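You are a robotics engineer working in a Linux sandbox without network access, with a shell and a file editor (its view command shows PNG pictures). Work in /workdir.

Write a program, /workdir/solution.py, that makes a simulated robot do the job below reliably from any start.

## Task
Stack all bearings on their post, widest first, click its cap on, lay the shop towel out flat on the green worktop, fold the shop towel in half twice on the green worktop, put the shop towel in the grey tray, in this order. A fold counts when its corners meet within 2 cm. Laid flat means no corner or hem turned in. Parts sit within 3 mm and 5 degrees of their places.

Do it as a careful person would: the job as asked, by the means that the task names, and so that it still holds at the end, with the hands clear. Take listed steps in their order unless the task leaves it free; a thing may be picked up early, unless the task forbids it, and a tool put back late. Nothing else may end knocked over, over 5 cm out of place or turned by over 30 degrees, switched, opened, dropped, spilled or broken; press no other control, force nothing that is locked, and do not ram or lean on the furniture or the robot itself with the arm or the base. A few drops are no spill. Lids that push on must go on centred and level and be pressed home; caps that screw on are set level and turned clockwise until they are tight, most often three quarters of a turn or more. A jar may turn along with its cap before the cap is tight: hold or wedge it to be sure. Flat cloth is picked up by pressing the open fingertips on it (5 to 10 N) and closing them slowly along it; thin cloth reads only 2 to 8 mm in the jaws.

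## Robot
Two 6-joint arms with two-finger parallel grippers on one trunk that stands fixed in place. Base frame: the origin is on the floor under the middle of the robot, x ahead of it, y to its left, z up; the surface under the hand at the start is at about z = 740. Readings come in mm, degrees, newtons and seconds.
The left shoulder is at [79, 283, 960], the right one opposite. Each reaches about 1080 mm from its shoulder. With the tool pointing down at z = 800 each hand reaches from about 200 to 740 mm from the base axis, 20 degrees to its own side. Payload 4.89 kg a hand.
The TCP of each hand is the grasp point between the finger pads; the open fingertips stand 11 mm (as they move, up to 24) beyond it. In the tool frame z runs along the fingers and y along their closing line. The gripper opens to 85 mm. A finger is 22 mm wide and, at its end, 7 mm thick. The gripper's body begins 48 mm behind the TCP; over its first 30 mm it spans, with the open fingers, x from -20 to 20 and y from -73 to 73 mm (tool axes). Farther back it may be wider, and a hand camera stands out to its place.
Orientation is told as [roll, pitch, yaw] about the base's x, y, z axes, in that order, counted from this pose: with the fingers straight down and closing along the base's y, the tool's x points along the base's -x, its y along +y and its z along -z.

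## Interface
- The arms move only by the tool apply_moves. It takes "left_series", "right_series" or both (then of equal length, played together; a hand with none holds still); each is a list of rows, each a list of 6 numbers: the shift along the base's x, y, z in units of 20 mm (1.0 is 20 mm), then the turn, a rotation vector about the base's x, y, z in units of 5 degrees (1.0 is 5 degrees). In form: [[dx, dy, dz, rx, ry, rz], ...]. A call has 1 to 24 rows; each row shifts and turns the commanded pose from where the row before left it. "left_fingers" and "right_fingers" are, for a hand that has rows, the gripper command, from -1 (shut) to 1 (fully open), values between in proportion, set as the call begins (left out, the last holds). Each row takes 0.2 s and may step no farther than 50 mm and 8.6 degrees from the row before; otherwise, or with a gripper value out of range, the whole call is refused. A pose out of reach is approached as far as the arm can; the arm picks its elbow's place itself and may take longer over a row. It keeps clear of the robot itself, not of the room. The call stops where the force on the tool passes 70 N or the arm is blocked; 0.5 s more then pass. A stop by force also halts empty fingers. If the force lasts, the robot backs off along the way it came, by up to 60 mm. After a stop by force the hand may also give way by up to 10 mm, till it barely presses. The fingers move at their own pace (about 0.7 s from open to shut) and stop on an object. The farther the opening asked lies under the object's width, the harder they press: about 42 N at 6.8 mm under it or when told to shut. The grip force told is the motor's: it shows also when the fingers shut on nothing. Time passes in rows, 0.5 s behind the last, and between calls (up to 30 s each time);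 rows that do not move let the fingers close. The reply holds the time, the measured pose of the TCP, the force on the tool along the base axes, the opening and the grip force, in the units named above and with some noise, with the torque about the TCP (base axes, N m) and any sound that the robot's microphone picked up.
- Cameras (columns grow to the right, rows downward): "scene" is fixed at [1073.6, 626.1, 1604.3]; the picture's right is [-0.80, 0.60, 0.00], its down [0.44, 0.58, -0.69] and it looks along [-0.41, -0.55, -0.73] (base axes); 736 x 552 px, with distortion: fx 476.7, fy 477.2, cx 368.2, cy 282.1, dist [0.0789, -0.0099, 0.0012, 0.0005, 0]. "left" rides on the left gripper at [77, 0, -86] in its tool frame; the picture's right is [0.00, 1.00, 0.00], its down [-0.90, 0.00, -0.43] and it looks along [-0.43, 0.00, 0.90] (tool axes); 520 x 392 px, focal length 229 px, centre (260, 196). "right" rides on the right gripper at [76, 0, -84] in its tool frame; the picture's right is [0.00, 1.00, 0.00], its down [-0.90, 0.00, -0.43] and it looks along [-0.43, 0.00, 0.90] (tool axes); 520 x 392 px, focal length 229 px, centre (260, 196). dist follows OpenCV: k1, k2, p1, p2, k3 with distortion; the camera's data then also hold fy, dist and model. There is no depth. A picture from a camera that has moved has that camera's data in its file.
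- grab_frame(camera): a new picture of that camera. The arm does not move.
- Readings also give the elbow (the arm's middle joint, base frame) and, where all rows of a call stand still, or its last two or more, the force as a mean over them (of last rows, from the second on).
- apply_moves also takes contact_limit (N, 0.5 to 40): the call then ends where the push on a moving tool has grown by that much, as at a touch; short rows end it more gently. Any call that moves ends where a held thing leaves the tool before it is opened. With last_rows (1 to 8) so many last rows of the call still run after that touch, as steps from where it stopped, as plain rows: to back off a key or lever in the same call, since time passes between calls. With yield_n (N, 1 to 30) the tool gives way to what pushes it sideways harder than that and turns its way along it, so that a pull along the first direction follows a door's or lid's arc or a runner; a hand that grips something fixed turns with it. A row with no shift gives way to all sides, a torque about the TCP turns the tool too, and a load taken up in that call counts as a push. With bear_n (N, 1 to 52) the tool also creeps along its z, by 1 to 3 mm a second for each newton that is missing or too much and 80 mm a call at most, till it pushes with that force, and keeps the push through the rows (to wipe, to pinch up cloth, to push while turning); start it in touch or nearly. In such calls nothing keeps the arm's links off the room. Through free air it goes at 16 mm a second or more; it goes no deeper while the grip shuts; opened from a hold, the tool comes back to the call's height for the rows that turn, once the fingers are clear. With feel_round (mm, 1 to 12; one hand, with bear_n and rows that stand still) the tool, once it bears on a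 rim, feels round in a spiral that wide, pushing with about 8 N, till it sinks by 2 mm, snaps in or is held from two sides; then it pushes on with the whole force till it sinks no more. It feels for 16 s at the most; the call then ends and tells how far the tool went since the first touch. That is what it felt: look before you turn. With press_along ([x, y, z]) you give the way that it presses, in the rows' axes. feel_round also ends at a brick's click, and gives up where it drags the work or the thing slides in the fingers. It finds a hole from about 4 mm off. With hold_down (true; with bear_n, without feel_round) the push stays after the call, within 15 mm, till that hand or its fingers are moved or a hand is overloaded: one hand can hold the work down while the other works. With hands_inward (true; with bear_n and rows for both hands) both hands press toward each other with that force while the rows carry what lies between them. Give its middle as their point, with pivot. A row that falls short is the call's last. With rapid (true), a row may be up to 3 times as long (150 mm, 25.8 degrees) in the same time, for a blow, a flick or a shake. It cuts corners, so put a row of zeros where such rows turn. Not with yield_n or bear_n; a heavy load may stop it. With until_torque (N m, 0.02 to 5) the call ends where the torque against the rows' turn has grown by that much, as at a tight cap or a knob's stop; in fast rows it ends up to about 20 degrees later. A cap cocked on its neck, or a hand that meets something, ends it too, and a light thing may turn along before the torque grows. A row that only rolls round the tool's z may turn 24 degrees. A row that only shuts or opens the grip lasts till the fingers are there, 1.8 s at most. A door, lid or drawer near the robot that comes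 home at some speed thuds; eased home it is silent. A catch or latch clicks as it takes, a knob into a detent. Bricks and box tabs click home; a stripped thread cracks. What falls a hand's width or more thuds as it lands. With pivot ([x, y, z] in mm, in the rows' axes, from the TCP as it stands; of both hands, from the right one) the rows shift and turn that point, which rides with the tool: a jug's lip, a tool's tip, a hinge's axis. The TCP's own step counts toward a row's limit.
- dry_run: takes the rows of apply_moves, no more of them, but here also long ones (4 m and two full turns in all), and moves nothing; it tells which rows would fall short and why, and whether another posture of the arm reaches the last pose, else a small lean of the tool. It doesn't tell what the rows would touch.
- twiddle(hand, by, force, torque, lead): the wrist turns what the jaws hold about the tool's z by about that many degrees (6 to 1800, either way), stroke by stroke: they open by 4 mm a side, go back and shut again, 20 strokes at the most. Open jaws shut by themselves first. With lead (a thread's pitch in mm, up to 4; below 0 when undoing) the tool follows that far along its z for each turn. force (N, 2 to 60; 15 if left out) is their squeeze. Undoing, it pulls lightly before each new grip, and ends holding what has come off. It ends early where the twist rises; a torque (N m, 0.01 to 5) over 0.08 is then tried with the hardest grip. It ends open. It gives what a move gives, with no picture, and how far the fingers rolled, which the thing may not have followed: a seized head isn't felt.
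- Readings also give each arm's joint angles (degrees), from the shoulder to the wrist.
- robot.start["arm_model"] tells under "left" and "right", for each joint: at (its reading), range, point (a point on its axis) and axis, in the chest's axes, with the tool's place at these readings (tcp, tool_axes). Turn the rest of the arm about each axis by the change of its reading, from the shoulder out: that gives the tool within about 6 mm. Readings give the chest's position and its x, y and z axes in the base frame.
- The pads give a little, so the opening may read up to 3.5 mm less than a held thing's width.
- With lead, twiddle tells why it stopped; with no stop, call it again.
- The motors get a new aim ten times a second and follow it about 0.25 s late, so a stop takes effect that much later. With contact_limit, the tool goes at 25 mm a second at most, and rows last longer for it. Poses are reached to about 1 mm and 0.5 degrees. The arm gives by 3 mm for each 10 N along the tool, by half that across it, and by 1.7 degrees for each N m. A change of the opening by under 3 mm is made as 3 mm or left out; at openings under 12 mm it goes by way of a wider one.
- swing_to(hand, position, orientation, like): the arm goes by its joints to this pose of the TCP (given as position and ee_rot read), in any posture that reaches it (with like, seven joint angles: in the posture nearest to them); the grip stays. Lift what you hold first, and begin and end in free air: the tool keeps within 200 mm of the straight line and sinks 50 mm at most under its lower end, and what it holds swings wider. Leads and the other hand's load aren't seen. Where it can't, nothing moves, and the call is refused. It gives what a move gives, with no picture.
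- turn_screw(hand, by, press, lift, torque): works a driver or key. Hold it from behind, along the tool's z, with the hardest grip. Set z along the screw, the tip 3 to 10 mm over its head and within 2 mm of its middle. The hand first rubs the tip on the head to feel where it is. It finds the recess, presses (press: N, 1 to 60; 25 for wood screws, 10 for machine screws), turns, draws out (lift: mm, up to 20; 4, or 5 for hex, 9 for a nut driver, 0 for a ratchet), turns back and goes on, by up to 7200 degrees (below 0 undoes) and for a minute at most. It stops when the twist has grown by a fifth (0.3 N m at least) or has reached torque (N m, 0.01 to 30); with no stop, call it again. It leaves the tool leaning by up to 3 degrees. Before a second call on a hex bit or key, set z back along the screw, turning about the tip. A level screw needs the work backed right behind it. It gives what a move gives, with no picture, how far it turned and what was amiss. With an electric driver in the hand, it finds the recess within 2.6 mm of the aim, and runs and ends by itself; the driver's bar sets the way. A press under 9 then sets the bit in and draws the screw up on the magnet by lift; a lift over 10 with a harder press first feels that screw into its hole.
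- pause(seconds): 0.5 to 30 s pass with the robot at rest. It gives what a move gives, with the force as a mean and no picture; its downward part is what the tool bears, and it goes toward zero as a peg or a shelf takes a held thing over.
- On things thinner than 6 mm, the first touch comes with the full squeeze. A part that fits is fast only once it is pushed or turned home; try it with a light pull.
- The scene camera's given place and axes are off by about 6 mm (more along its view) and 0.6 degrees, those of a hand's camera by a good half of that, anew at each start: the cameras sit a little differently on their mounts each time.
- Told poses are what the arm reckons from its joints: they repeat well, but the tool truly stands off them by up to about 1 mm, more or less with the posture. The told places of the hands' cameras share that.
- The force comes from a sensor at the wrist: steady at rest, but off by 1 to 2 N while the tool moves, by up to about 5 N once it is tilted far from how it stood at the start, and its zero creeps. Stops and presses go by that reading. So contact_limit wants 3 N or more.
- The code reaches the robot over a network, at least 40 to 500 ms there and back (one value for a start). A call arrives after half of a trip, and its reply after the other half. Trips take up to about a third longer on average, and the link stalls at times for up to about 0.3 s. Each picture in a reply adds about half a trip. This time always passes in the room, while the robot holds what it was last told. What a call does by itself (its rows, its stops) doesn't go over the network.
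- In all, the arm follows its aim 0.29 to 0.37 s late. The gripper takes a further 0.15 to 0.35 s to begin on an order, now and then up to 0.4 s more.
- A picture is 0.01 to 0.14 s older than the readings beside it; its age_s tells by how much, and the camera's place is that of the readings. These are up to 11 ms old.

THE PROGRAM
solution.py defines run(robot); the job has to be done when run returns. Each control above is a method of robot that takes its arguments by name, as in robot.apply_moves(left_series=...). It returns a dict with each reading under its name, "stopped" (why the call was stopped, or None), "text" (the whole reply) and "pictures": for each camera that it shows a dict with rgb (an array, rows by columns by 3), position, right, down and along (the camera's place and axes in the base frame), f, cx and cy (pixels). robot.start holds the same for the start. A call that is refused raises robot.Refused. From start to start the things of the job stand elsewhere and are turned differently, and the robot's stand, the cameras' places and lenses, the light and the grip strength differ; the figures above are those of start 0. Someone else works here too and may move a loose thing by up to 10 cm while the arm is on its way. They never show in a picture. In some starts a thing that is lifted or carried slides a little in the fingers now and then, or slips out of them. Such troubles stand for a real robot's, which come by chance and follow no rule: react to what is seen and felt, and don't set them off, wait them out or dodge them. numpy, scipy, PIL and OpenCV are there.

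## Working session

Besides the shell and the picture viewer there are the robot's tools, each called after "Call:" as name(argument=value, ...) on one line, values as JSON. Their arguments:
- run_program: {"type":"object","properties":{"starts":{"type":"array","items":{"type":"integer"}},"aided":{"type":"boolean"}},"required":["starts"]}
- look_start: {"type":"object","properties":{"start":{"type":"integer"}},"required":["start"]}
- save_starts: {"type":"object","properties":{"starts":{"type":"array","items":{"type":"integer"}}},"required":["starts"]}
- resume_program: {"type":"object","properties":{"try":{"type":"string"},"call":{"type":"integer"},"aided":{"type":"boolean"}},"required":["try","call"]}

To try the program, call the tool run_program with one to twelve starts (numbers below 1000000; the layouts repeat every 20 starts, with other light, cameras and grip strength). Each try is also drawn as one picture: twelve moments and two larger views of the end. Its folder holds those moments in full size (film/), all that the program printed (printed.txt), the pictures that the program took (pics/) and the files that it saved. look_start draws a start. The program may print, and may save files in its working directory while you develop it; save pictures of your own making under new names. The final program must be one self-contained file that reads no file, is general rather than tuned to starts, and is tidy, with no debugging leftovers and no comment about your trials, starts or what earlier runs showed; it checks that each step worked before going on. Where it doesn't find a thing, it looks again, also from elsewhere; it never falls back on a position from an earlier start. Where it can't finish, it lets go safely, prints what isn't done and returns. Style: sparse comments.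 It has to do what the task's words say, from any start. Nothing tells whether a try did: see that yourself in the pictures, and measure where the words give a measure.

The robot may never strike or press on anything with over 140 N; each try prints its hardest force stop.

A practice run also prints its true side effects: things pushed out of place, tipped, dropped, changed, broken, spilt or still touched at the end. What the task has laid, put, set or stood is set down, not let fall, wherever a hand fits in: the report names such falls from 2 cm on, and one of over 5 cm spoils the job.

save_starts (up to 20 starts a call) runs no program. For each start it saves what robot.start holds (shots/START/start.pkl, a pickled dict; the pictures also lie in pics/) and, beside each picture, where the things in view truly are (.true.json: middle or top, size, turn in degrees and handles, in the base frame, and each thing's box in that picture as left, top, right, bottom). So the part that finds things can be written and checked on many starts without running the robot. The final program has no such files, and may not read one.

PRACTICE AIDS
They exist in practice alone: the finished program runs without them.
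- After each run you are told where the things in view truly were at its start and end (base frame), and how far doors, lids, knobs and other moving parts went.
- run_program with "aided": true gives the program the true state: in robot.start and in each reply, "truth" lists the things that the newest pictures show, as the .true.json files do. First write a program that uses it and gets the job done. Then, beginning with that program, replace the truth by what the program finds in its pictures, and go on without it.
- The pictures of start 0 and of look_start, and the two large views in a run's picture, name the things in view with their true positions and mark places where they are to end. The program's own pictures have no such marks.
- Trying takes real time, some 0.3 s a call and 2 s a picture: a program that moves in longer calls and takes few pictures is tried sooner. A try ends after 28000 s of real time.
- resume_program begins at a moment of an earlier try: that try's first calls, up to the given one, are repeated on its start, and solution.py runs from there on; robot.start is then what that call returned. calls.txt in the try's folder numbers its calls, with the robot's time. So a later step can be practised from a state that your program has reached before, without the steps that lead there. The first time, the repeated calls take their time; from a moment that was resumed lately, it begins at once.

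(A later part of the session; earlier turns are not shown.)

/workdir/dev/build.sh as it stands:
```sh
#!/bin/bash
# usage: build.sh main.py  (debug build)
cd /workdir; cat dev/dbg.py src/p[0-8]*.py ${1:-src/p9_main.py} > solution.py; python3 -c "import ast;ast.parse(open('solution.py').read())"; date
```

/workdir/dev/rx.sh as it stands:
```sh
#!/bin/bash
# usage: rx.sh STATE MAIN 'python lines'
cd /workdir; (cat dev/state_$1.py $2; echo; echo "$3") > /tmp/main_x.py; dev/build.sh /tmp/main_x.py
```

Call:
resume_program(try="036_start86", call=154, aided=true)

```text
start 86: the program ran to its end; ended at 247 s after 24 calls; force stops 0; side effects: shop towel is still touched; picture: runs/038_start86/film.png
truly, at the start (base frame, mm): white-sealed bearing middle [611.0, 190.0, 755.0], turned -114.0 degrees; black-sealed bearing middle [462.0, 78.0, 756.0], turned -46.0 degrees; blue-sealed bearing middle [492.0, 192.0, 756.0], turned -90.0 degrees; red-sealed bearing middle [570.0, 30.0, 755.0], turned -85.0 degrees; green-sealed bearing middle [381.0, 216.0, 754.0], turned -147.0 degrees; orange-sealed bearing middle [586.0, 120.0, 754.0], turned -90.0 degrees; brown-sealed bearing middle [538.0, 99.0, 753.0], turned 41.0 degrees; keeper cap middle [310.0, 213.0, 758.0], turned -73.0 degrees; shop towel middle [472.0, -182.0, 759.0], its own corners [[443.0, -185.0, 741.0], [399.0, -282.0, 743.0], [558.0, -237.0, 741.0], [525.0, -34.0, 741.0]], 27% lying open; green worktop top [647.0, -260.0, 740.0], turned -90.0 degrees; grey tray top [465.0, -617.0, 744.0], turned -104.0 degrees; red scrap tray middle [728.0, 580.0, 757.0], turned -90.0 degrees; new copper coil middle [608.0, 610.0, 759.0], turned -90.0 degrees; bearing post middle [373.0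, 90.0, 804.0], turned -90.0 degrees; bearing board middle [458.0, 130.0, 744.0], turned -90.0 degrees; rotor housing middle [668.0, 800.0, 833.0], turned -90.0 degrees
truly, at the end (base frame, mm): white-sealed bearing middle [611.0, 190.0, 755.0], turned -114.0 degrees; black-sealed bearing middle [462.0, 78.0, 756.0], turned -46.0 degrees; blue-sealed bearing middle [492.0, 192.0, 756.0], turned -90.0 degrees; red-sealed bearing middle [570.0, 30.0, 755.0], turned -85.0 degrees; green-sealed bearing middle [381.0, 216.0, 754.0], turned -147.0 degrees; orange-sealed bearing middle [586.0, 120.0, 754.0], turned -90.0 degrees; brown-sealed bearing middle [538.0, 99.0, 753.0], turned 41.0 degrees; keeper cap middle [310.0, 213.0, 758.0], turned -73.0 degrees; shop towel middle [618.0, -112.0, 748.0], its own corners [[428.0, -20.0, 744.0], [426.0, -20.0, 741.0], [749.0, -56.0, 800.0], [741.0, -47.0, 798.0]], 46% lying open; green worktop top [647.0, -260.0, 740.0], turned -90.0 degrees; grey tray top [465.0, -617.0, 744.0], turned -104.0 degrees; bearing board middle [458.0, 130.0, 744.0], turned -90.0 degrees; bearing post middle [373.0, 90.0, 804.0], turned -90.0 degrees; blue t-shirt middle [745.0, -622.0, 784.0], its own corners (two of the hem, then the upper outer ends) [[651.0, -630.0, 743.0], [755.0, -604.0, 742.0], [664.0, -748.0, 752.0], [676.0, -563.0, 741.0]], the middle of its top edge [854.0, -654.0, 744.0], 12% lying open
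```

```bash
cd /workdir && dev/rx.sh 036_86 dev/m62.py "P = dict(bite=38, step=2.6, force=16)"
```

```text
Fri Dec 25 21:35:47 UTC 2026
```

Call:
resume_program(try="036_start86", call=154, aided=true)

```text
start 86: the program ran to its end; ended at 244 s after 21 calls; force stops 0; side effects: shop towel is still touched; picture: runs/039_start86/film.png
truly, at the start (base frame, mm): white-sealed bearing middle [611.0, 190.0, 755.0], turned -114.0 degrees; black-sealed bearing middle [462.0, 78.0, 756.0], turned -46.0 degrees; blue-sealed bearing middle [492.0, 192.0, 756.0], turned -90.0 degrees; red-sealed bearing middle [570.0, 30.0, 755.0], turned -85.0 degrees; green-sealed bearing middle [381.0, 216.0, 754.0], turned -147.0 degrees; orange-sealed bearing middle [586.0, 120.0, 754.0], turned -90.0 degrees; brown-sealed bearing middle [538.0, 99.0, 753.0], turned 41.0 degrees; keeper cap middle [310.0, 213.0, 758.0], turned -73.0 degrees; shop towel middle [472.0, -182.0, 759.0], its own corners [[443.0, -185.0, 741.0], [399.0, -282.0, 743.0], [558.0, -237.0, 741.0], [525.0, -34.0, 741.0]], 27% lying open; green worktop top [647.0, -260.0, 740.0], turned -90.0 degrees; grey tray top [465.0, -617.0, 744.0], turned -104.0 degrees; red scrap tray middle [728.0, 580.0, 757.0], turned -90.0 degrees; new copper coil middle [608.0, 610.0, 759.0], turned -90.0 degrees; bearing post middle [373.0, 90.0, 804.0], turned -90.0 degrees; bearing board middle [458.0, 130.0, 744.0], turned -90.0 degrees; rotor housing middle [668.0, 800.0, 833.0], turned -90.0 degrees
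truly, at the end (base frame, mm): white-sealed bearing middle [611.0, 190.0, 755.0], turned -114.0 degrees; black-sealed bearing middle [462.0, 78.0, 756.0], turned -46.0 degrees; blue-sealed bearing middle [492.0, 192.0, 756.0], turned -90.0 degrees; red-sealed bearing middle [570.0, 30.0, 755.0], turned -85.0 degrees; green-sealed bearing middle [381.0, 216.0, 754.0], turned -147.0 degrees; orange-sealed bearing middle [586.0, 120.0, 754.0], turned -90.0 degrees; brown-sealed bearing middle [538.0, 99.0, 753.0], turned 41.0 degrees; keeper cap middle [310.0, 213.0, 758.0], turned -73.0 degrees; shop towel middle [620.0, -114.0, 744.0], its own corners [[428.0, -20.0, 744.0], [426.0, -20.0, 741.0], [815.0, -31.0, 743.0], [750.0, -41.0, 791.0]], 50% lying open; green worktop top [647.0, -260.0, 740.0], turned -90.0 degrees; grey tray top [465.0, -617.0, 744.0], turned -104.0 degrees; bearing board middle [458.0, 130.0, 744.0], turned -90.0 degrees; bearing post middle [373.0, 90.0, 804.0], turned -90.0 degrees; blue t-shirt middle [745.0, -622.0, 784.0], its own corners (two of the hem, then the upper outer ends) [[651.0, -630.0, 743.0], [755.0, -604.0, 742.0], [664.0, -748.0, 752.0], [676.0, -563.0, 741.0]], the middle of its top edge [854.0, -654.0, 744.0], 12% lying open
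```

```bash
cd /workdir; for r in 038 039; do grep -v "^      mv" runs/${r}_start86/log.txt | cut -c1-200; done
```

```text
1798234402.57 {'bite': 50, 'step': 2.7, 'force': 8}
>> pressed lever -23.26 4.2 w [-0.83  1.68  5.12  0.1  -0.08  0.09] rot [ -2.2  -0.2 -45.2] z 741.33 o 54.0
>> open 45.8 lever -10.5 -2.56 w [ 3.19  3.65  8.29  0.15 -0.11 -0.02] rot [ -2.4   0.  -45.1] z 741.44 o 46.8
   TRUE swept [[428, -20, 744], [426, -20, 741], [822, -26, 741], [816, -18, 741]] 0.51 756.0
>> open 37.6 lever -17.1 -13.92 w [ 2.59  3.15  8.49  0.25 -0.07 -0.03] rot [ -3.6   0.  -45. ] z 741.68 o 35.6
   TRUE swept [[428, -20, 744], [426, -20, 741], [815, -33, 741], [808, -26, 741]] 0.51 757.0
>> open 29.400000000000002 lever -16.11 -1.86 w [ 3.62  2.84  7.22  0.15 -0.15 -0.03] rot [ -4.3  -0.1 -44.9] z 741.7 o 26.0
   TRUE swept [[428, -20, 744], [426, -20, 741], [809, -39, 741], [802, -32, 741]] 0.51 761.0
>> open 21.200000000000003 lever -7.15 14.79 w [ 2.09  3.93  7.88  0.04 -0.16  0.02] rot [ -5.3   0.1 -44.8] z 741.37 o 17.6
   TRUE swept [[428, -20, 744], [426, -20, 741], [802, -44, 741], [796, -37, 741]] 0.5 764.0
>> open 13.0 lever 5.65 5.57 w [ 0.09  2.93  7.4   0.    0.01 -0.02] rot [ -5.4  -0.1 -45.3] z 741.42 o 9.2
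   TRUE swept [[428, -20, 744], [426, -20, 741], [795, -51, 745], [788, -42, 743]] 0.5 766.0
>> open 0 lever 24.36 2.92 w [ 1.29  1.55  6.09 -0.09  0.07  0.01] rot [ -5.1  -0.3 -44.9] z 742.06 o 3.2
   TRUE swept [[428, -20, 744], [426, -20, 741], [791, -55, 745], [783, -47, 744]] 0.5 766.0
   TRUE pinched [[428, -20, 744], [426, -20, 741], [789, -56, 755], [781, -47, 753]] 0.49 775.0
   TRUE lifted [[428, -20, 744], [426, -20, 741], [749, -56, 800], [741, -47, 798]] 0.46 820.0
[743.1 -50.4 796.7] 3.2
1798234513.01
1798234571.91 {'bite': 38, 'step': 2.6, 'force': 16}
>> pressed lever -19.81 22.46 w [-1.21  2.04  5.76  0.03 -0.14  0.03] rot [ -3.1   0.2 -44.9] z 741.75 o 42.0
>> pressed lever -12.02 14.11 w [-2.92  4.07 13.32  0.06 -0.17  0.04] rot [ -3.    0.1 -44.8] z 741.5 o 42.4
>> open 34.75 lever -11.77 -2.55 w [ 5.29  4.66 15.58  0.25 -0.21 -0.07] rot [ -3.2  -0.2 -45.1] z 741.37 o 35.6
   TRUE swept [[428, -20, 744], [426, -20, 741], [822, -26, 741], [816, -18, 741]] 0.51 756.0
>> open 27.5 lever -4.7 -0.15 w [ 5.39  6.16 15.48  0.18 -0.16 -0.02] rot [ -4.2  -0.2 -45.1] z 741.45 o 25.2
   TRUE swept [[428, -20, 744], [426, -20, 741], [817, -31, 741], [810, -24, 741]] 0.51 756.0
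>> open 20.25 lever -3.88 0.16 w [ 6.74  3.63 14.39  0.1  -0.18 -0.04] rot [ -5.7  -0.2 -45. ] z 741.68 o 17.2
   TRUE swept [[428, -20, 744], [426, -20, 741], [811, -37, 741], [804, -30, 741]] 0.51 756.0
>> open 13.0 lever 4.06 0.17 w [ 2.99  0.66 15.28 -0.06  0.   -0.01] rot [ -6.6   0.  -44.9] z 741.46 o 11.6
   TRUE swept [[428, -20, 744], [426, -20, 741], [803, -44, 741], [798, -35, 741]] 0.5 756.0
>> open 0 lever 6.38 5.1 w [ 2.09  3.16 17.78 -0.1   0.   -0.02] rot [ -6.2   0.2 -45.3] z 742.0 o 3.6
   TRUE swept [[428, -20, 744], [426, -20, 741], [800, -47, 741], [793, -40, 742]] 0.5 756.0
   TRUE pinched [[428, -20, 744], [426, -20, 741], [812, -33, 742], [791, -41, 745]] 0.5 757.0
   TRUE lifted [[428, -20, 744], [426, -20, 741], [815, -31, 743], [750, -41, 791]] 0.5 802.0
[750.  -41.5 791.5] 2.4
1798234661.89
```

```bash
cd /workdir && ls && ls src dev | head -150 && wc -l src/*.py && cat dev/build.sh && cat src/p0_head.py src/p1_rig.py
```

```text
dev
pics
runs
shots
solution.py
src
start0
dev:
base0.py
build.sh
bx.sh
crop.py
dbg.py
exp2.py
exp3.py
exp_common.py
fake.py
layouts.py
lg.sh
load.py
m10.py
m11.py
m12.py
m13.py
m14.py
m15.py
m20.py
m21.py
m30.py
m40.py
m41.py
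m42.py
m43.py
m44.py
m50.py
m51.py
m52.py
m53.py
m54.py
m55.py
m60.py
m61.py
m62.py
m8.py
m9.py
main_exp4.py
mkstate.py
mont.py
mounts.pkl
old2_p6.py
old3_p6.py
old4_p5.py
old4_p6.py
old4_p7.py
old4_p8.py
old_p3.py
old_p5.py
old_p6.py
pics_at.py
rx.sh
smoke.py
smoke2.py
src_ctx10a
src_ctx11a
src_ctx12a
src_ctx13a
src_ctx14a
src_ctx7
src_ctx8
src_ctx9a
state_032_40.py
state_036_86.py
surv.py
t_after.py
t_bench.py
t_blunt.py
t_cal.py
t_cap.py
t_cap2.py
t_cap3.py
t_cap4.py
t_cap5.py
t_cap6.py
t_close.py
t_cloth.py
t_corner.py
t_corners.py
t_cq.py
t_draw.py
t_drawpic.py
t_ends.py
t_f2b.py
t_f2pic.py
t_fing.py
t_fold2.py
t_fold3.py
t_fold4.py
t_fold5.py
t_frame.py
t_gap.py
t_hem.py
t_kind.py
t_land.py
t_lm.py
t_margin.py
t_mask.py
t_moved.py
t_open.py
t_open2.py
t_part.py
t_pk.py
t_ring.py
t_seal.py
t_seen.py
t_seq.py
t_show.py
t_sm.py
t_smooth.py
t_spot.py
t_stripe.py
t_tab.py
t_tgt.py
t_tray.py
t_tray2.py
t_tray3.py
t_via.py
t_wb.py
t_zoom.py

src:
p0_head.py
p1_rig.py
p2_view.py
p3_parts.py
p4_stack.py
p5_cloth.py
p6_towel.py
p7_flat.py
p8_fold.py
p9_main.py
   112 src/p0_head.py
   131 src/p1_rig.py
   204 src/p2_view.py
   315 src/p3_parts.py
   389 src/p4_stack.py
   185 src/p5_cloth.py
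   228 src/p6_towel.py
   175 src/p7_flat.py
   227 src/p8_fold.py
    30 src/p9_main.py
  1996 total
#!/bin/bash
# usage: build.sh main.py  (debug build)
cd /workdir; cat dev/dbg.py src/p[0-8]*.py ${1:-src/p9_main.py} > solution.py; python3 -c "import ast;ast.parse(open('solution.py').read())"; date
"""Stack the bearings, cap the post, then flatten, fold and put away the shop towel."""
import itertools
from types import SimpleNamespace as Item

import cv2
import numpy as np
from scipy import ndimage
from scipy.optimize import least_squares, linear_sum_assignment
from scipy.signal import fftconvolve
from scipy.spatial.transform import Rotation

HANDS = ("left", "right")
SIDE = {"left": 1, "right": -1}
WIDE_OPEN = dict.fromkeys(HANDS, 85)
ARM_BASE = {hand: np.array([60.0, 420.0 * SIDE[hand]]) for hand in HANDS}
REACH = 910.0
FINGERS_DOWN = np.diag([-1.0, 1.0, -1.0])
UP = np.array([0.0, 0.0, 1.0])
TOP = 740.0


class Unfinished(Exception):
    """A step of the job cannot be completed."""


def norm(v):
    return float(np.linalg.norm(v))


def unit(v):
    return np.asarray(v, float) / max(norm(v), 1e-9)


def wrap(angle, period=360.0):
    return (angle + period / 2) % period - period / 2


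def heading(v):
    return float(np.degrees(np.arctan2(v[1], v[0])))


def direction(angle):
    return np.array([np.cos(np.radians(angle)), np.sin(np.radians(angle))])


def perp(v):
    return np.array([-v[1], v[0]])


def scatter(points):
    return max(norm(a - b) for a, b in itertools.combinations(points, 2))


def pose(xy, z, yaw=0.0, pitch=0.0, roll=0.0):
    return np.array([xy[0], xy[1], z, roll, pitch, yaw], float)


def axes(p):
    return Rotation.from_euler("xyz", p[3:], degrees=True).as_matrix() @ FINGERS_DOWN


def oriented(position, tool, yaw):
    """The pose with these tool axes, its yaw counted near a given one."""
    angles = Rotation.from_matrix(tool @ FINGERS_DOWN).as_euler("xyz", degrees=True)
    return np.r_[position, angles[:2], yaw + wrap(angles[2] - yaw)]


def placed(p, grasped, point):
    """The pose moved so that a point given in the tool frame comes to a place."""
    return np.r_[point - axes(p) @ grasped, p[3:]]


def slant(normal):
    return float(np.degrees(np.arccos(np.clip(normal[2], -1, 1))))


def shifted(p, dx=0.0, dy=0.0, dz=0.0):
    return p + np.array([dx, dy, dz, 0, 0, 0])


def at_height(p, z):
    return shifted(p, dz=z - p[2])


def eased(n):
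    t = np.arange(1, n + 1) / n
    return t - 0.7 * np.sin(2 * np.pi * t) / (2 * np.pi)


def tip_reach(opening):
    """How far the fingertips stand beyond the TCP; they swing on 57 mm links."""
    return 57 * np.sqrt(1 - (opening / 114 - 0.105) ** 2) - 32.7


def tips(p, opening=0.0):
    return p[:3] + tip_reach(opening) * axes(p)[:, 2]


def by_tips(xy, z, yaw, pitch=0.0, roll=0.0):
    """The pose that brings the shut fingertips to a point."""
    p = pose(xy, z, yaw, pitch, roll)
    return shifted(p, *(-tip_reach(0) * axes(p)[:, 2]))


def backed(p, distance):
    return shifted(p, *(-distance * axes(p)[:, 2]))


def turned(v, angle):
    return v[0] * direction(angle) + v[1] * direction(angle + 90)


# Balls that wrap a hand above its fingers: middles in the tool frame, and radii.
HAND_BALLS = np.array([(0, 0, -15, 22), (0, 48, -62, 27), (0, -48, -62, 27), (0, 0, -110, 48), (0, 0, -170, 50),
                       (0, 0, -230, 55), (50, 0, -110, 25), (77, 0, -92, 27)], float)


def balls(p):
    return p[:3] + HAND_BALLS[:, :3] @ axes(p).T


def hands_apart(left, right):
    gaps = np.linalg.norm(balls(left)[:, None] - balls(right), axis=-1) - HAND_BALLS[:, 3:] - HAND_BALLS[:, 3]
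    return gaps.min() > 6


class Rig:
    """The two arms, driven by absolute poses [x, y, z, roll, pitch, yaw]."""

    def __init__(self, robot):
        self.robot = robot
        self.state = robot.start
        self.sounds = ""
        self.mount = {hand: np.zeros(6) for hand in HANDS}
        self.gain = {hand: np.ones(3) for hand in HANDS}

    def pose(self, hand):
        p = np.array([*self.state[hand + "_position"], *self.state[hand + "_ee_rot"]], float)
        arm = -SIDE[hand] * self.state[hand + "_joint angles"][0]
        p[5] = arm + wrap(p[5] - arm)
        return p

    def opening(self, hand):
        return self.state[hand + "_opening"]

    def force(self, hand):
        return np.array(self.state.get(hand + "_mean force", self.state[hand + "_ft_force"]), float)

    @staticmethod
    def neutral_yaw(hand, xy):
        """The yaw at which the wrist is in the middle of its travel."""
        arm = xy[:2] - ARM_BASE[hand]
        return heading(arm) + SIDE[hand] * np.degrees(np.arcsin(min(0.9, 127 / norm(arm))))

    def rows(self, ways, step, turn):
        """Rows that take each hand through its poses, all hands in step."""
        ways = {hand: [self.pose(hand), *np.atleast_2d(way)] for hand, way in ways.items()}
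        rows = {hand: [] for hand in ways}
        for k in range(len(next(iter(ways.values()))) - 1):
            legs = [way[k + 1] - way[k] for way in ways.values()]
            n = int(max(np.ceil(max(norm(d[:3]) / step, 1.15 * norm(d[3:]) / turn, 1)) for d in legs))
            for hand, way in ways.items():
                points = np.linspace(way[k], way[k + 1], n + 1)
                    twist = Rotation.from_matrix(axes(b) @ axes(a).T).as_rotvec(degrees=True)
                    rows[hand].append([float(v) for v in (*(b[:3] - a[:3]) / 20, *twist / 5)])
        return rows

    def play(self, rows, fingers=None, **options):
        count = len(next(iter(rows.values())))
        for first in range(0, count, 24):
            call = {hand + "_series": series[first:first + 24] for hand, series in rows.items()}
            for hand, opening in (fingers or {}).items():
                call[hand + "_fingers"] = float(np.clip(opening / 42.5 - 1, -1, 1))
            self.state = self.robot.apply_moves(**call, **options)
            self.sounds += str(self.state.get("heard", ""))
            dbg_move(self, rows, fingers, options)
            if self.state["stopped"]:
                return False
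        return True

    def move(self, ways, fingers=None, step=48.0, turn=8.4, **options):
        """True unless the move was stopped on the way."""
        return self.play(self.rows(ways, step, turn), fingers, **options)

    def travel(self, ways, fingers=None):
        """A brisk move through free air; True if every hand got there."""
        self.move(ways, fingers, step=70.0, turn=18.0, rapid=True)
        return self.arrived(ways)

    def follow(self, ways, **options):
        """Moves along paths to their ends, even if a hand loses its load on the way."""
        for _ in range(3):
            self.move(ways, **options)
            if self.arrived(ways):
                return True
            gone = np.argmin(sum(np.linalg.norm(np.array(way) - self.pose(hand), axis=1) for hand, way in ways.items()))
            ways = {hand: way[min(gone + 1, len(way) - 1):] for hand, way in ways.items()}
        return False

    def arrived(self, ways, within=8.0):
        return all(norm(self.pose(hand) - np.atleast_2d(way)[-1]) < within for hand, way in ways.items())

    def stay(self, hands, rows=1, fingers=None, **options):
        return self.play({hand: [[0.0] * 6] * rows for hand in hands}, fingers, **options)

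    def grip(self, fingers, **options):
        return self.stay(fingers, 1, fingers, **options)

    def reaches(self, ways, alone=False):
        """Whether the arms could follow these poses, clear of each other."""
        legs = len(np.atleast_2d(next(iter(ways.values()))))
        left, right = (np.vstack([self.pose(hand), ways.get(hand, [self.pose(hand)] * legs)]) for hand in HANDS)
        for k, t in itertools.product(range(0 if alone else legs), (0.25, 0.5, 0.75, 1.0)):
            if not hands_apart(left[k] + t * (left[k + 1] - left[k]), right[k] + t * (right[k + 1] - right[k])):
                dbg("   hands meet", k, t)
                return False
        for step, turn in ((150, 45), (300, 90), (900, 170)):
            rows = self.rows(ways, step, turn)
            if len(next(iter(rows.values()))) <= max(24, legs):
                break
        try:
            reply = self.robot.dry_run(**{hand + "_series": series for hand, series in rows.items()})
        except self.robot.Refused:
            return False
        dbg_if("fall short" in reply["text"], "   dry:", reply["text"][:170])
        return "fall short" not in reply["text"]

    def calibrate(self, hand):
        """Finds how the hand's camera sits and sees colours, unless that is known; the fingers must be fully open."""
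        if not self.mount[hand].any():
            view = self.look(hand)
            self.mount[hand] = view.mount_error()
            self.gain[hand] *= view.balance()

    def look(self, hand):
        reply = self.robot.grab_frame(camera=hand)
        dbg_truth(reply)
        picture = reply["pictures"][hand]
        rgb = np.clip(picture["rgb"] * self.gain[hand] + 0.5, 0, 255).astype(np.uint8)
        return View({**picture, "rgb": rgb}, self.pose(hand), self.opening(hand)).remounted(self.mount[hand])
```

```bash
cd /workdir && cat src/p6_towel.py src/p8_fold.py
```

```text
LAYER = 1.4
HOVER = 150.0
TOUCH = TOP + tip_reach(0)
SQUARE = np.array([(1, 1), (1, -1), (-1, -1), (-1, 1)])
PARK = {"left": pose((430, 470), 1050), "right": pose((430, -520), 1050)}


def hold_at(point, inward, depth=19.0, width=44.0, layers=1, kind=None, worth=0.0):
    """A pinch at the towel's outline: one finger just outside it, the other pushing cloth against it."""
    return Item(point=point, inward=inward, xy=point + depth * inward, width=width, layers=layers, kind=kind,
                worth=worth, step=(layers - 0.6) * LAYER * (depth < width / 2))


class ClothHands:
    """What the two hands do with cloth."""

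    def __init__(self, rig, bench):
        self.rig, self.bench = rig, bench

    @property
    def spot(self):
        """Where the open towel is to lie."""
        return self.bench.place_for(max(425, self.bench.front + 25) + TOWEL / 2, TOWEL / 2 * SQUARE)

    def rise(self, hands=HANDS):
        low = {hand: at_height(p, TOUCH + HOVER) for hand in hands if (p := self.rig.pose(hand))[2] < TOUCH + HOVER - 12}
        if low:
            self.rig.follow({hand: [p] for hand, p in low.items()})

    def go(self, poses, openings=None):
        """Up above the post, then across."""
        if not openings and self.rig.arrived(poses):
            return True
        self.rise(poses)
        return self.rig.travel(poses, openings)

    def glide(self, ends, rows):
        """Moves from pose to pose in a number of rows, starting and ending gently."""
        starts = {hand: self.rig.pose(hand) for hand in ends}
        return self.rig.follow({h: starts[h] + eased(rows)[:, None] * (p - starts[h]) for h, p in ends.items()})

    def survey(self, layers=1, place=None, views=()):
        """The towel as seen from above, with any views already taken; if it is not all in sight, the worktop is searched."""
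        rig, bench = self.rig, self.bench
        x, y = self.spot if place is None else place
        views, z = list(views), bench.floor((x, y)) + 0.6 + LAYER * layers
        for stand in pose((max(x - 70, 380), y), 1090, pitch=8), pose((min(x + 190, 760), y), 1070, pitch=5):
            self.go({"left": PARK["left"], "right": stand}, WIDE_OPEN)
            views.append(rig.look("right"))
        bench.find_tray(views)
        cloth = Cloth(Plan(views, (bench.front - 20, y - 330), (x + 380, y + 330), z))
        if not cloth.whole:
            views += overview(rig)
            half = bench.worktop.sides / 2 + 20
            cloth = Cloth(Plan(views, bench.worktop.centre - half, bench.worktop.centre + half, z))
        dbg_views("survey", views, spot=(x, y), front=bench.front, mount=rig.mount, z=z)
        dbg_towel("survey")
        if not cloth.found:
            raise Unfinished("the towel is not in sight")
        dbg("survey", _COUNT["survey"], rig.state["clock"], cloth.cover, cloth.fill, np.round(cloth.sides), np.array([c.blunt for c in cloth.frame]), cloth.box.centre, heading(cloth.box.axes[0]), bench.clearance(cloth.edge).min())
        dbg_cloth(cloth)
        return cloth

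    def stances(self, hand, hold, later=0.0):
        """Poses for a pinch, the outer finger lower by the cloth's thickness; first the one that suits a later turn."""
        middle = self.rig.neutral_yaw(hand, hold.xy) - later / 2
        yaw = middle + wrap(heading(hold.inward) + 90 - middle, 180)
        lean = np.degrees(hold.step / (hold.width + 7))
        poses = [pose(hold.xy, self.bench.floor(hold.xy) + tip_reach(0), y, roll=lean * (direction(y + 90) @ hold.inward))
                 for y in (yaw, yaw - 180 * np.sign(yaw - middle))]
        return [p for p in poses if abs(p[5] - middle) + abs(later) / 2 < 172 and self.bench.clear(p, hold.width)]

    def arrange(self, holds, later=None, sequel=None):
        """Poses for taking the holds such that the arms can also follow the sequel, or None."""
        options = [self.stances(hand, hold, (later or {}).get(hand, 0.0)) for hand, hold in holds.items()]
        for choice in itertools.product(*options):
            poses = dict(zip(holds, choice))
            after = sequel(poses) if sequel else dict.fromkeys(poses, ())
            if after and self.rig.reaches({hand: [shifted(p, dz=HOVER), p, *after[hand]] for hand, p in poses.items()}):
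                return poses
        return None

    def hover(self, poses, openings):
        return self.go({hand: shifted(p, dz=HOVER) for hand, p in poses.items()}, openings)

    def press_on(self, holds, poses, widths):
        """From above, presses the parted fingertips on the cloth; False if something else is in their way."""
        rig = self.rig
        near = {h: shifted(p, dz=4 + LAYER * holds[h].layers + tip_reach(widths[h]) - tip_reach(0)) for h, p in poses.items()}
        rig.move({hand: shifted(p, dz=22) for hand, p in near.items()}, widths, step=32)
        rig.move(near, step=8, contact_limit=14)
        rig.stay(poses, 6, bear_n=8)
        return all(rig.pose(hand)[2] < p[2] + 22 and rig.opening(hand) < widths[hand] + 5 for hand, p in poses.items())

    def pinch(self, holds, poses, attempts=2):
        """Presses the fingertips on the cloth and shuts them; True if every hand has cloth."""
        rig, todo = self.rig, dict(poses)
        for attempt in range(attempts):
            if not self.press_on(holds, todo, {hand: holds[hand].width + 8 * attempt for hand in todo}):
                return False
            rig.stay(todo, 3, dict.fromkeys(todo, 0), bear_n=8)
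            rig.move({hand: shifted(p, dz=14) for hand, p in todo.items()}, dict.fromkeys(todo, 0), step=8)
            if any(rig.opening(hand) > 4.5 for hand in todo):
                rig.stay(todo, 3, dict.fromkeys(todo, 0))
            todo = {h: shifted(p, *(3 * holds[h].inward)) for h, p in todo.items() if not self.has_cloth(h)}
            if not todo:
                return True
        rig.grip(dict.fromkeys(todo, 50))
        return False

    def pinned(self, hold, stance, opening, step):
        """The stance for another opening: the inner fingertip in its place, the outer one lower than it by a step."""
        lean = np.degrees(step / max(opening + 7, (hold.width + 7) / 2 * (step > 0))) * (direction(stance[5] + 90) @ hold.inward)
        xy = tips(stance)[:2] + (hold.width - max(opening, 3)) / 2 * hold.inward
        return at_height(by_tips(xy, 0, stance[5], roll=lean), stance[2])

    def sweep(self, holds, poses, openings, force, step=None):
        """Moves the outer fingertips while the inner ones keep the cloth pressed in its place."""
        rig, ways = self.rig, {}
        for hand, hold in holds.items():
            z = rig.pose(hand)[2] + min(0.0, tip_reach(openings[hand]) - tip_reach(rig.opening(hand)))
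            ways[hand] = at_height(self.pinned(hold, poses[hand], openings[hand], hold.step if step is None else step), z)
        rig.move(ways, openings, step=2.5, bear_n=force)
        if any(abs(rig.opening(hand) - openings[hand]) > 3 and rig.opening(hand) > 7 for hand in holds):
            rig.stay(holds, 2, openings, bear_n=force)

    def sweep_up(self, holds, poses):
        """A pinch that shifts no layer: the outer fingertip sweeps the edge up to the inner one."""
        rig, width = self.rig, max(hold.width for hold in holds.values())
        if not self.press_on(holds, poses, dict.fromkeys(holds, width)):
            return False
        for opening in (*np.linspace(width, 13, int(width / 8))[1:], 0):
            self.sweep(holds, poses, dict.fromkeys(holds, opening), 8)
        rig.move({hand: shifted(rig.pose(hand), dz=14) for hand in holds}, dict.fromkeys(holds, 0), step=8)
        return all(map(self.has_cloth, holds))

    def has_cloth(self, hand):
        return 0.95 < self.rig.opening(hand) < 16

    def let_go(self, hands, opening=32):
        """Opens the hands that are shut, and lifts all."""
        shut = [hand for hand in hands if self.rig.opening(hand) < 16]
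        if shut:
            self.rig.grip(dict.fromkeys(shut, opening))
        self.rise(hands)

    def stretch(self, extra, step):
        """Draws the hands apart till the cloth is taut."""
        ends = {hand: self.rig.pose(hand) for hand in HANDS}
        apart = extra / 2 * unit((ends["left"] - ends["right"])[:2])
        self.rig.move({hand: shifted(p, *(SIDE[hand] * apart)) for hand, p in ends.items()}, step=step, contact_limit=3.5)

    def stroke_out(self, holds):
        """Parts the fingertips over the corners and pats those down; False if the hands cannot get there."""
        def narrow(poses):
            return {hand: self.pinned(hold, poses[hand], 14, hold.step) for hand, hold in holds.items()}

        rig, poses = self.rig, self.arrange(holds, sequel=lambda poses: {hand: [p] for hand, p in narrow(poses).items()})
        if not poses:
            return False
        starts = narrow(poses)
        if self.hover(starts, dict.fromkeys(holds, 14)) and self.press_on(holds, starts, dict.fromkeys(holds, 14)):
            for share in (0.2, 0.4, 0.6, 0.8, 1.0):
                self.sweep(holds, poses, {hand: 14 + share * (hold.width - 14) for hand, hold in holds.items()}, 6)
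            dbg_views("ironed", [rig.look(hand) for hand in HANDS], mount=rig.mount)
            self.sweep(holds, poses, {hand: hold.width for hand, hold in holds.items()}, 6, step=1.0)
            dbg_corners(rig, "patted")
        rig.move({hand: [shifted(rig.pose(hand), dz=dz) for dz in (8, 40, HOVER)] for hand in holds})
        dbg_corners(rig, "ironed")
        return True

    def iron(self, corners, layers):
        """Flattens corners that stand up or lie turned in: one fingertip pins the cloth, the other strokes out over them."""
        def hold_for(corner):
            pin = max(52, 2 * corner.blunt + 12) + 21
            width = min(80, pin - 9)
            hold = hold_at(corner.tip, unit(corner.end - corner.tip + 10 * corner.inward), pin - width / 2, width, layers)
            hold.step = -2.0
            return hold

        holds = sorted(map(hold_for, corners), key=lambda hold: -hold.xy[1])
        dbg("iron", *[(c.tip, round(c.blunt)) for c in corners])
        if len(holds) == 2 and self.stroke_out(dict(zip(HANDS, holds))):
            return
        for hold in holds:
            for hand, other in sorted((HANDS, HANDS[::-1]), key=lambda pair: norm(hold.xy - ARM_BASE[pair[0]])):
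                self.go({other: PARK[other]})
                if self.stroke_out({hand: hold}):
                    break

    def slide(self, cloth, goal, angle, layers):
        """Presses the towel and slides it to the goal, turning it where there is room; one hand will do once it is small."""
        rig, start = self.rig, cloth.box.centre
        if layers == 4:
            opening, presses = 85, {"right": (np.zeros(2), rig.neutral_yaw("right", goal) + angle / 2)}
        else:
            lever = np.array([0.0, 130.0] if abs(angle) < 45 and cloth.box.sides[1] > 300 else [-np.copysign(140, angle), 25.0])
            opening, presses = 30, {hand: (SIDE[hand] * lever, heading(lever) - 90 - 90 * SIDE[hand]) for hand in HANDS}
        low = TOP + tip_reach(opening) + layers * LAYER - 1.5
        outline = (cloth.edge[::15] - start).T

        def stages(via):
            legs = ((start, 0), (via, 0), (via, angle), (goal, angle))
            return [(start, 0.0)] + [(a + t * (b - a), u + t * (v - u)) for (a, u), (b, v) in zip(legs, legs[1:])
                                     for t in eased(2 + int(norm(b - a) / 22 + abs(v - u) / 7))]

        def ways_by(via):
            return {hand: [pose(middle + turned(lever, a - angle), low, yaw + a - angle) for middle, a in stages(via)]
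                    for hand, (lever, yaw) in presses.items()}

        def bother(via):
            room = [self.bench.clearance(middle + turned(outline[..., None], a)).min() for middle, a in stages(via)]
            stretch = max(norm(p[:2] - ARM_BASE[hand]) for hand, way in ways_by(via).items() for p in way)
            return np.maximum(0, 14 - np.array(room)).sum() + 0.05 * (norm(via - start) + norm(goal - via)) + 10 * max(0, stretch - REACH)

        vias = [goal] + [start + shift for shift in itertools.product(range(-90, 271, 30), range(-150, 121, 15))]
        for via in sorted(vias, key=bother)[:10] + [goal]:
            ways = ways_by(via)
            if rig.reaches({hand: [shifted(way[0], dz=HOVER), *way[::3], way[-1]] for hand, way in ways.items()}):
                dbg("slide", start, via, goal, angle, bother(via))
                if not self.hover({hand: way[0] for hand, way in ways.items()}, dict.fromkeys(ways, opening)):
                    return False
                if rig.move({hand: [shifted(way[0], dz=dz) for dz in (40, 10, 0)] for hand, way in ways.items()}, step=24):
                    rig.stay(ways, 4, bear_n=4)
                    rig.follow({hand: [at_height(p, rig.pose(hand)[2]) for p in way] for hand, way in ways.items()}, bear_n=4)
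                rig.move({hand: [shifted(rig.pose(hand), dz=dz) for dz in (20, HOVER)] for hand in ways})
                return True
        return False


# For folding one layer and two: how much of a corner is taken into the fingers, how far short of the lower half's
# end the upper half is to stop, and the height of the way at each share of its length.
FOLDS = {1: Item(bite=34.0, aim=-3.0, arc=((0, 0.1, 0.3, 0.4, 0.55, 1), (0, 32, 90, 97, 76, 0))),
         2: Item(bite=38.0, aim=1.0, arc=((0, 0.1, 0.25, 0.4, 0.65, 0.8, 1), (0, 30, 55, 55, 12, 3, 0)))}


def has_size(cloth, length, width):
    """Whether the towel lies as a clean rectangle of about this size."""
    sides = np.sort(cloth.box.sides)
    return abs(sides[1] - length) < 30 and abs(sides[0] - width) < 30 and cloth.fill > 0.86


class Folder(ClothHands):
    """Folds the towel toward the robot, turns it, folds it again and draws it into the tray."""

    def __init__(self, rig, bench):
        super().__init__(rig, bench)
        self.turn = 90

    def plan(self, cloth, layers):
        """How the hands can carry the far corners onto the near ones, or None."""
        bite = FOLDS[layers].bite
        movers, targets = dict(zip(HANDS, cloth.frame[2:])), dict(zip(HANDS, cloth.frame[1::-1]))
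        holds = {hand: hold_at(c.tip, c.inward, bite / 2 - 2, bite + 4, layers) for hand, c in movers.items()}
        turns = {hand: wrap(heading(-targets[hand].inward) - heading(movers[hand].inward)) for hand in HANDS}
        plan = Item(**vars(FOLDS[layers]), movers=movers, targets=targets, holds=holds, turns=turns, layers=layers,
                    z=TOP + layers * LAYER, span=norm(movers["left"].tip - movers["right"].tip) - 1.4 * bite + 5,
                    flaps=dict.fromkeys(HANDS, 18.0))

        def outline(hand, p, tilt):
            return [shifted(p, dz=HOVER), p, *self.way(plan, hand, p, tilt, (0.35, 0.8, 1.0))]

        def options(hand):
            stances = sorted(self.stances(hand, holds[hand], turns[hand]), key=lambda p: -SIDE[hand] * axes(p)[1, 0])
            for tilt, p in itertools.product((20, 10, 0), stances):
                way = self.way(plan, hand, p, tilt, np.linspace(0.1, 1, 19))
                if min(self.bench.gap(q, 24) for q in (*way, backed(way[-1], 35))) > 3:
                    if self.rig.reaches({hand: outline(hand, p, tilt)}, alone=True):
                        yield p, tilt

        for choice in itertools.product(*(itertools.islice(options(hand), 2) for hand in HANDS)):
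            if self.rig.reaches({hand: outline(hand, *option) for hand, option in zip(HANDS, choice)}):
                plan.poses, plan.tilts = (dict(zip(HANDS, column)) for column in zip(*choice))
                dbg("fold", layers, [(round(p[5]), tilt) for p, tilt in choice])
                return plan
        dbg("fold", layers, None)
        return None

    @staticmethod
    def way(plan, hand, start, tilt, shares):
        """Poses on the way of a fold: up and over, then low and flat, so that the upper half comes down taut."""
        yaw, target = start[5] + plan.turns[hand], plan.targets[hand]
        inset = (norm(plan.targets["left"].tip - plan.targets["right"].tip) - plan.span) / 2
        a, b = tips(start), np.r_[target.tip + (plan.flaps[hand], inset) @ target.hems, plan.z + 20]
        roll = tilt * (direction(yaw + 90) @ target.inward)
        points = [a + s * (b - a) + np.interp(s, *plan.arc) * UP for s in shares]
        return [by_tips(point, point[2], np.interp(s, (0.05, 0.8), (start[5], yaw)), roll=np.interp(s, (0.5, 0.97), (start[3], roll)))
                for s, point in zip(shares, points)]

    def carry(self, plan, shares, **options):
        """True if the hands still have the cloth after this part of the way."""
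        self.rig.follow({h: self.way(plan, h, plan.poses[h], plan.tilts[h], shares) for h in HANDS}, **options)
        return all(map(self.has_cloth, HANDS))

    def corners_seen(self, corners, z):
        views = {hand: self.rig.look(hand) for hand in HANDS}
        dbg_views("corners", views.values(), mount=self.rig.mount, corners=corners, z=z)
        seen = {hand: corner_seen(views[hand], corners[hand], z) for hand in HANDS}
        dbg_corners(self.rig, "seen")
        dbg("   seen", *[(corners[h].tip, seen[h] and seen[h].shift, round(corners[h].blunt), tips(self.rig.pose(h)), self.rig.opening(h)) for h in HANDS], self.rig.force("left"))
        return seen

    def span(self):
        return norm(tips(self.rig.pose("left")) - tips(self.rig.pose("right")))

    def take(self, plan):
        """True if both hands have pinched their corners."""
        rig = self.rig
        if not self.hover(plan.poses, {hand: hold.width for hand, hold in plan.holds.items()}):
            return False
        seen = self.corners_seen(plan.movers, plan.z)
        if not all(corner and norm(corner.tip - plan.movers[hand].tip) < 14 for hand, corner in seen.items()):
            return False
        held = self.sweep_up(plan.holds, {h: shifted(p, *(seen[h].tip - plan.movers[h].tip)) for h, p in plan.poses.items()})
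        dbg_views("pinched", [rig.look(hand) for hand in HANDS], mount=rig.mount)
        dbg_corners(rig, "pinched")
        dbg("   tips", *[tips(rig.pose(h)) for h in HANDS], *[rig.opening(h) for h in HANDS], rig.force("left"))
        plan.poses, plan.span = {hand: rig.pose(hand) for hand in HANDS}, self.span() + 3
        return held

    def shortfall(self, plan, hand):
        """Looks how far the upper half has still to go, and aims the hand at that."""
        view, target = self.rig.look(hand), plan.targets[hand]
        moved = tip_offset(view, target, plan.z)
        if moved is not None and abs(moved).max() < 25:
            target.tip = target.tip + moved @ target.hems
        held = (tips(self.rig.pose(hand))[:2] - target.tip) @ target.hems[0]
        end = stripe_offset(view, target, plan.z + 5, 0, held - 29)
        short = (held - 22 if end is None else end) - plan.aim
        plan.flaps[hand] = max(5.0, held - max(short, 0.0))
        dbg_views("landed", [view], mount=self.rig.mount, target=target, hand=hand, z=plan.z)
        dbg("   short", hand, moved, "held", held, "end", end, "short", short, "tip", target.tip, tips(self.rig.pose(hand)), self.rig.opening(hand))
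        return short

    def fold(self, plan):
        """Carries the pinched corners over and lays them down; True if the halves then end together."""
        rig = self.rig
        plan.flaps = dict.fromkeys(HANDS, 33.0)
        dbg_if(self.carry(plan, 0.2 * eased(6)) and dbg_views("lifted", [rig.look(hand) for hand in HANDS], mount=rig.mount, movers=plan.movers, z=plan.z))
        dbg_corners(rig, "lifted")
        if self.carry(plan, 0.2 + 0.6 * eased(15)):
            self.stretch(24, 2)
            dbg("   stretched", plan.span, self.span(), rig.force("left"), rig.force("right"))
            plan.span = max(plan.span, self.span() - 5)
        drifts = {h: c.shift[0] for h, c in self.corners_seen(plan.targets, plan.z).items() if c and abs(c.shift[0]) < 35}
        for hand, target in plan.targets.items():
            target.tip = target.tip + drifts.get(hand, next(iter(drifts.values()), 0.0)) * target.hems[0]
        holding = self.carry(plan, 0.8 + 0.2 * eased(6))
        for pulls_left in (3, 2, 1, 0):
            shortfalls = [self.shortfall(plan, hand) for hand in HANDS]
            dbg_corners(rig, "landing")
            if not holding or not pulls_left or max(shortfalls) < 3:
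                break
            holding = self.carry(plan, [1.0], step=5)
        dbg_corners(rig, "landed")
        rig.stay(HANDS, 3, dict.fromkeys(HANDS, 24))
        away = {hand: backed(rig.pose(hand), 35) for hand in HANDS}
        rig.move(away, step=12)
        rig.move({hand: pose(p, TOUCH + HOVER, p[5]) for hand, p in away.items()})
        dbg_corners(rig, "released")
        dbg_gaps("released")
        return holding and max(map(abs, shortfalls)) < 40

    def square_up(self, cloth):
        """Turns the folded towel so that its ends lie near and far; gives it as it then lies."""
        goal = self.bench.place_for(self.spot[0], SQUARE * (TOWEL / 2, TOWEL / 4))
        across = cloth.box.sides[1] > cloth.box.sides[0]
        if not across and abs(heading(cloth.box.axes[0])) < 8 and norm(cloth.box.centre - goal) < 25:
            return cloth
        if not self.slide(cloth, goal, self.turn * across - heading(cloth.box.axes[0]), 2) and across:
            self.turn = -self.turn
        cloth = self.survey(2, goal)
        dbg_gaps("slid")
        return cloth

    def halve(self, cloth, layers):
        """Folds once; gives the towel as it then lies, or None if it did not come out right."""
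        width = TOWEL / layers
        for _ in range(4):
            if layers == 2 and has_size(cloth, TOWEL, width):
                cloth = self.square_up(cloth)
            if not has_size(cloth, TOWEL, width):
                return None
            self.go(PARK)
            plan = abs(cloth.box.sides[0] - TOWEL) < 30 and self.plan(cloth, layers)
            if plan and self.take(plan) and self.fold(plan):
                self.iron([Item(tip=c.tip, end=c.tip, inward=c.inward, blunt=0.0) for c in plan.targets.values()], 2 * layers)
                cloth = self.survey(2 * layers, cloth.box.centre - (TOWEL / 4, 0))
                dbg_gaps(f"fold{layers}")
                return cloth if has_size(cloth, width, TOWEL / 2) else None
            self.let_go(HANDS, 50)
            cloth = self.survey(layers, cloth.box.centre)
        return None

    def fold_twice(self, cloth):
        """The turn between the folds is such that a corner with like hems ends on top: those lie flattest."""
        self.turn = -90 if cloth.first_kind() else 90
        half = self.halve(cloth, 1)
        dbg("HALF", bool(half), self.turn)
        return half and self.halve(half, 2)

    def way_in(self, middle):
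        """The direction in which to enter the tray, across one of its corners, and where to line up for it."""
        tray, rated = self.bench.tray, []
        for diagonal, swerve in itertools.product(SQUARE @ tray.axes / np.sqrt(2), (0, 6, -6, 12, -12)):
            way = turned(diagonal, swerve)
            start = tray.centre - 355 * way
            room = self.bench.clearance(start + 145 * np.array([perp(way), -way, -perp(way)])).min()
            rated.append((3 * min(room - 10, 0) - 0.5 * norm(start - middle) - 2 * abs(swerve), way, start))
        return max(rated, key=lambda entry: entry[0])[1:]

    def drawing(self, start, way):
        """The hand's way from a pinch at the towel's corner: over the rim, across the tray, and down."""
        marks = [(self.bench.tray.centre + along * way, lift) for along, lift in ((-197, 60), (-132, 66), (27, 60), (97, 22))]
        return [start] + [pose(xy, TOUCH + lift, start[5]) for xy, lift in marks if (xy - start[:2]) @ way > 5]

    def draw_in(self, corner, way):
        """Takes the folded towel by the corner where its folds meet and draws it into the tray."""
        rig = self.rig
        holds = {"right": hold_at(corner.end, corner.inward, 18, 48, 4)}
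        poses = self.arrange(holds, sequel=lambda p: {"right": self.drawing(p["right"], way)})
        dbg("draw", holds["right"].point, way, poses and poses["right"])
        if poses and self.hover(poses, {"right": 48}) and self.sweep_up(holds, poses):
            dbg_corners(rig, "pinched")
            dbg_gaps("pinched")
            rig.move({"right": self.drawing(rig.pose("right"), way)[1:]}, step=10)
            dbg_corners(rig, "drawn")
        self.let_go(["right"], 30)

    def stow(self, cloth):
        """Puts the folded towel in the tray; True if it then lies there, still folded."""
        rig, bench = self.rig, self.bench
        self.go({"left": PARK["left"], "right": pose(bench.tray.centre + (40, 0), 1060, pitch=15)}, {"right": 85})
        bench.find_tray([rig.look("right")])
        closed = unit((1, np.sign(self.turn)) @ cloth.box.axes)
        way, line_up = self.way_in(cloth.box.centre)
        for _ in range(6):
            corner = min(cloth.frame, key=lambda c: c.inward @ closed)
            closed, angle = -corner.inward, wrap(heading(way) - heading(-corner.inward))
            on_worktop = outside(bench.tray, cloth.edge).min() > -10
            if on_worktop and (abs(angle) > 10 or norm(cloth.box.centre - line_up) > 25):
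                if self.slide(cloth, line_up, angle, 4):
                    closed = way
                cloth = self.survey(4, line_up)
                dbg_gaps("lined")
            elif on_worktop or (bench.tray.centre - cloth.box.centre) @ way > 45:
                self.draw_in(corner, way)
                cloth = self.survey(4, bench.tray.centre)
                dbg_gaps("tray")
                dbg("   in tray", outside(bench.tray, cloth.edge).max(), bench.tray.centre, cloth.box.centre, bench.tray.yaw, heading(cloth.box.axes[0]))
            if not has_size(cloth, TOWEL / 2, TOWEL / 2):
                return False
            if outside(bench.tray, cloth.edge).max() < 8:
                return True
        return False
```

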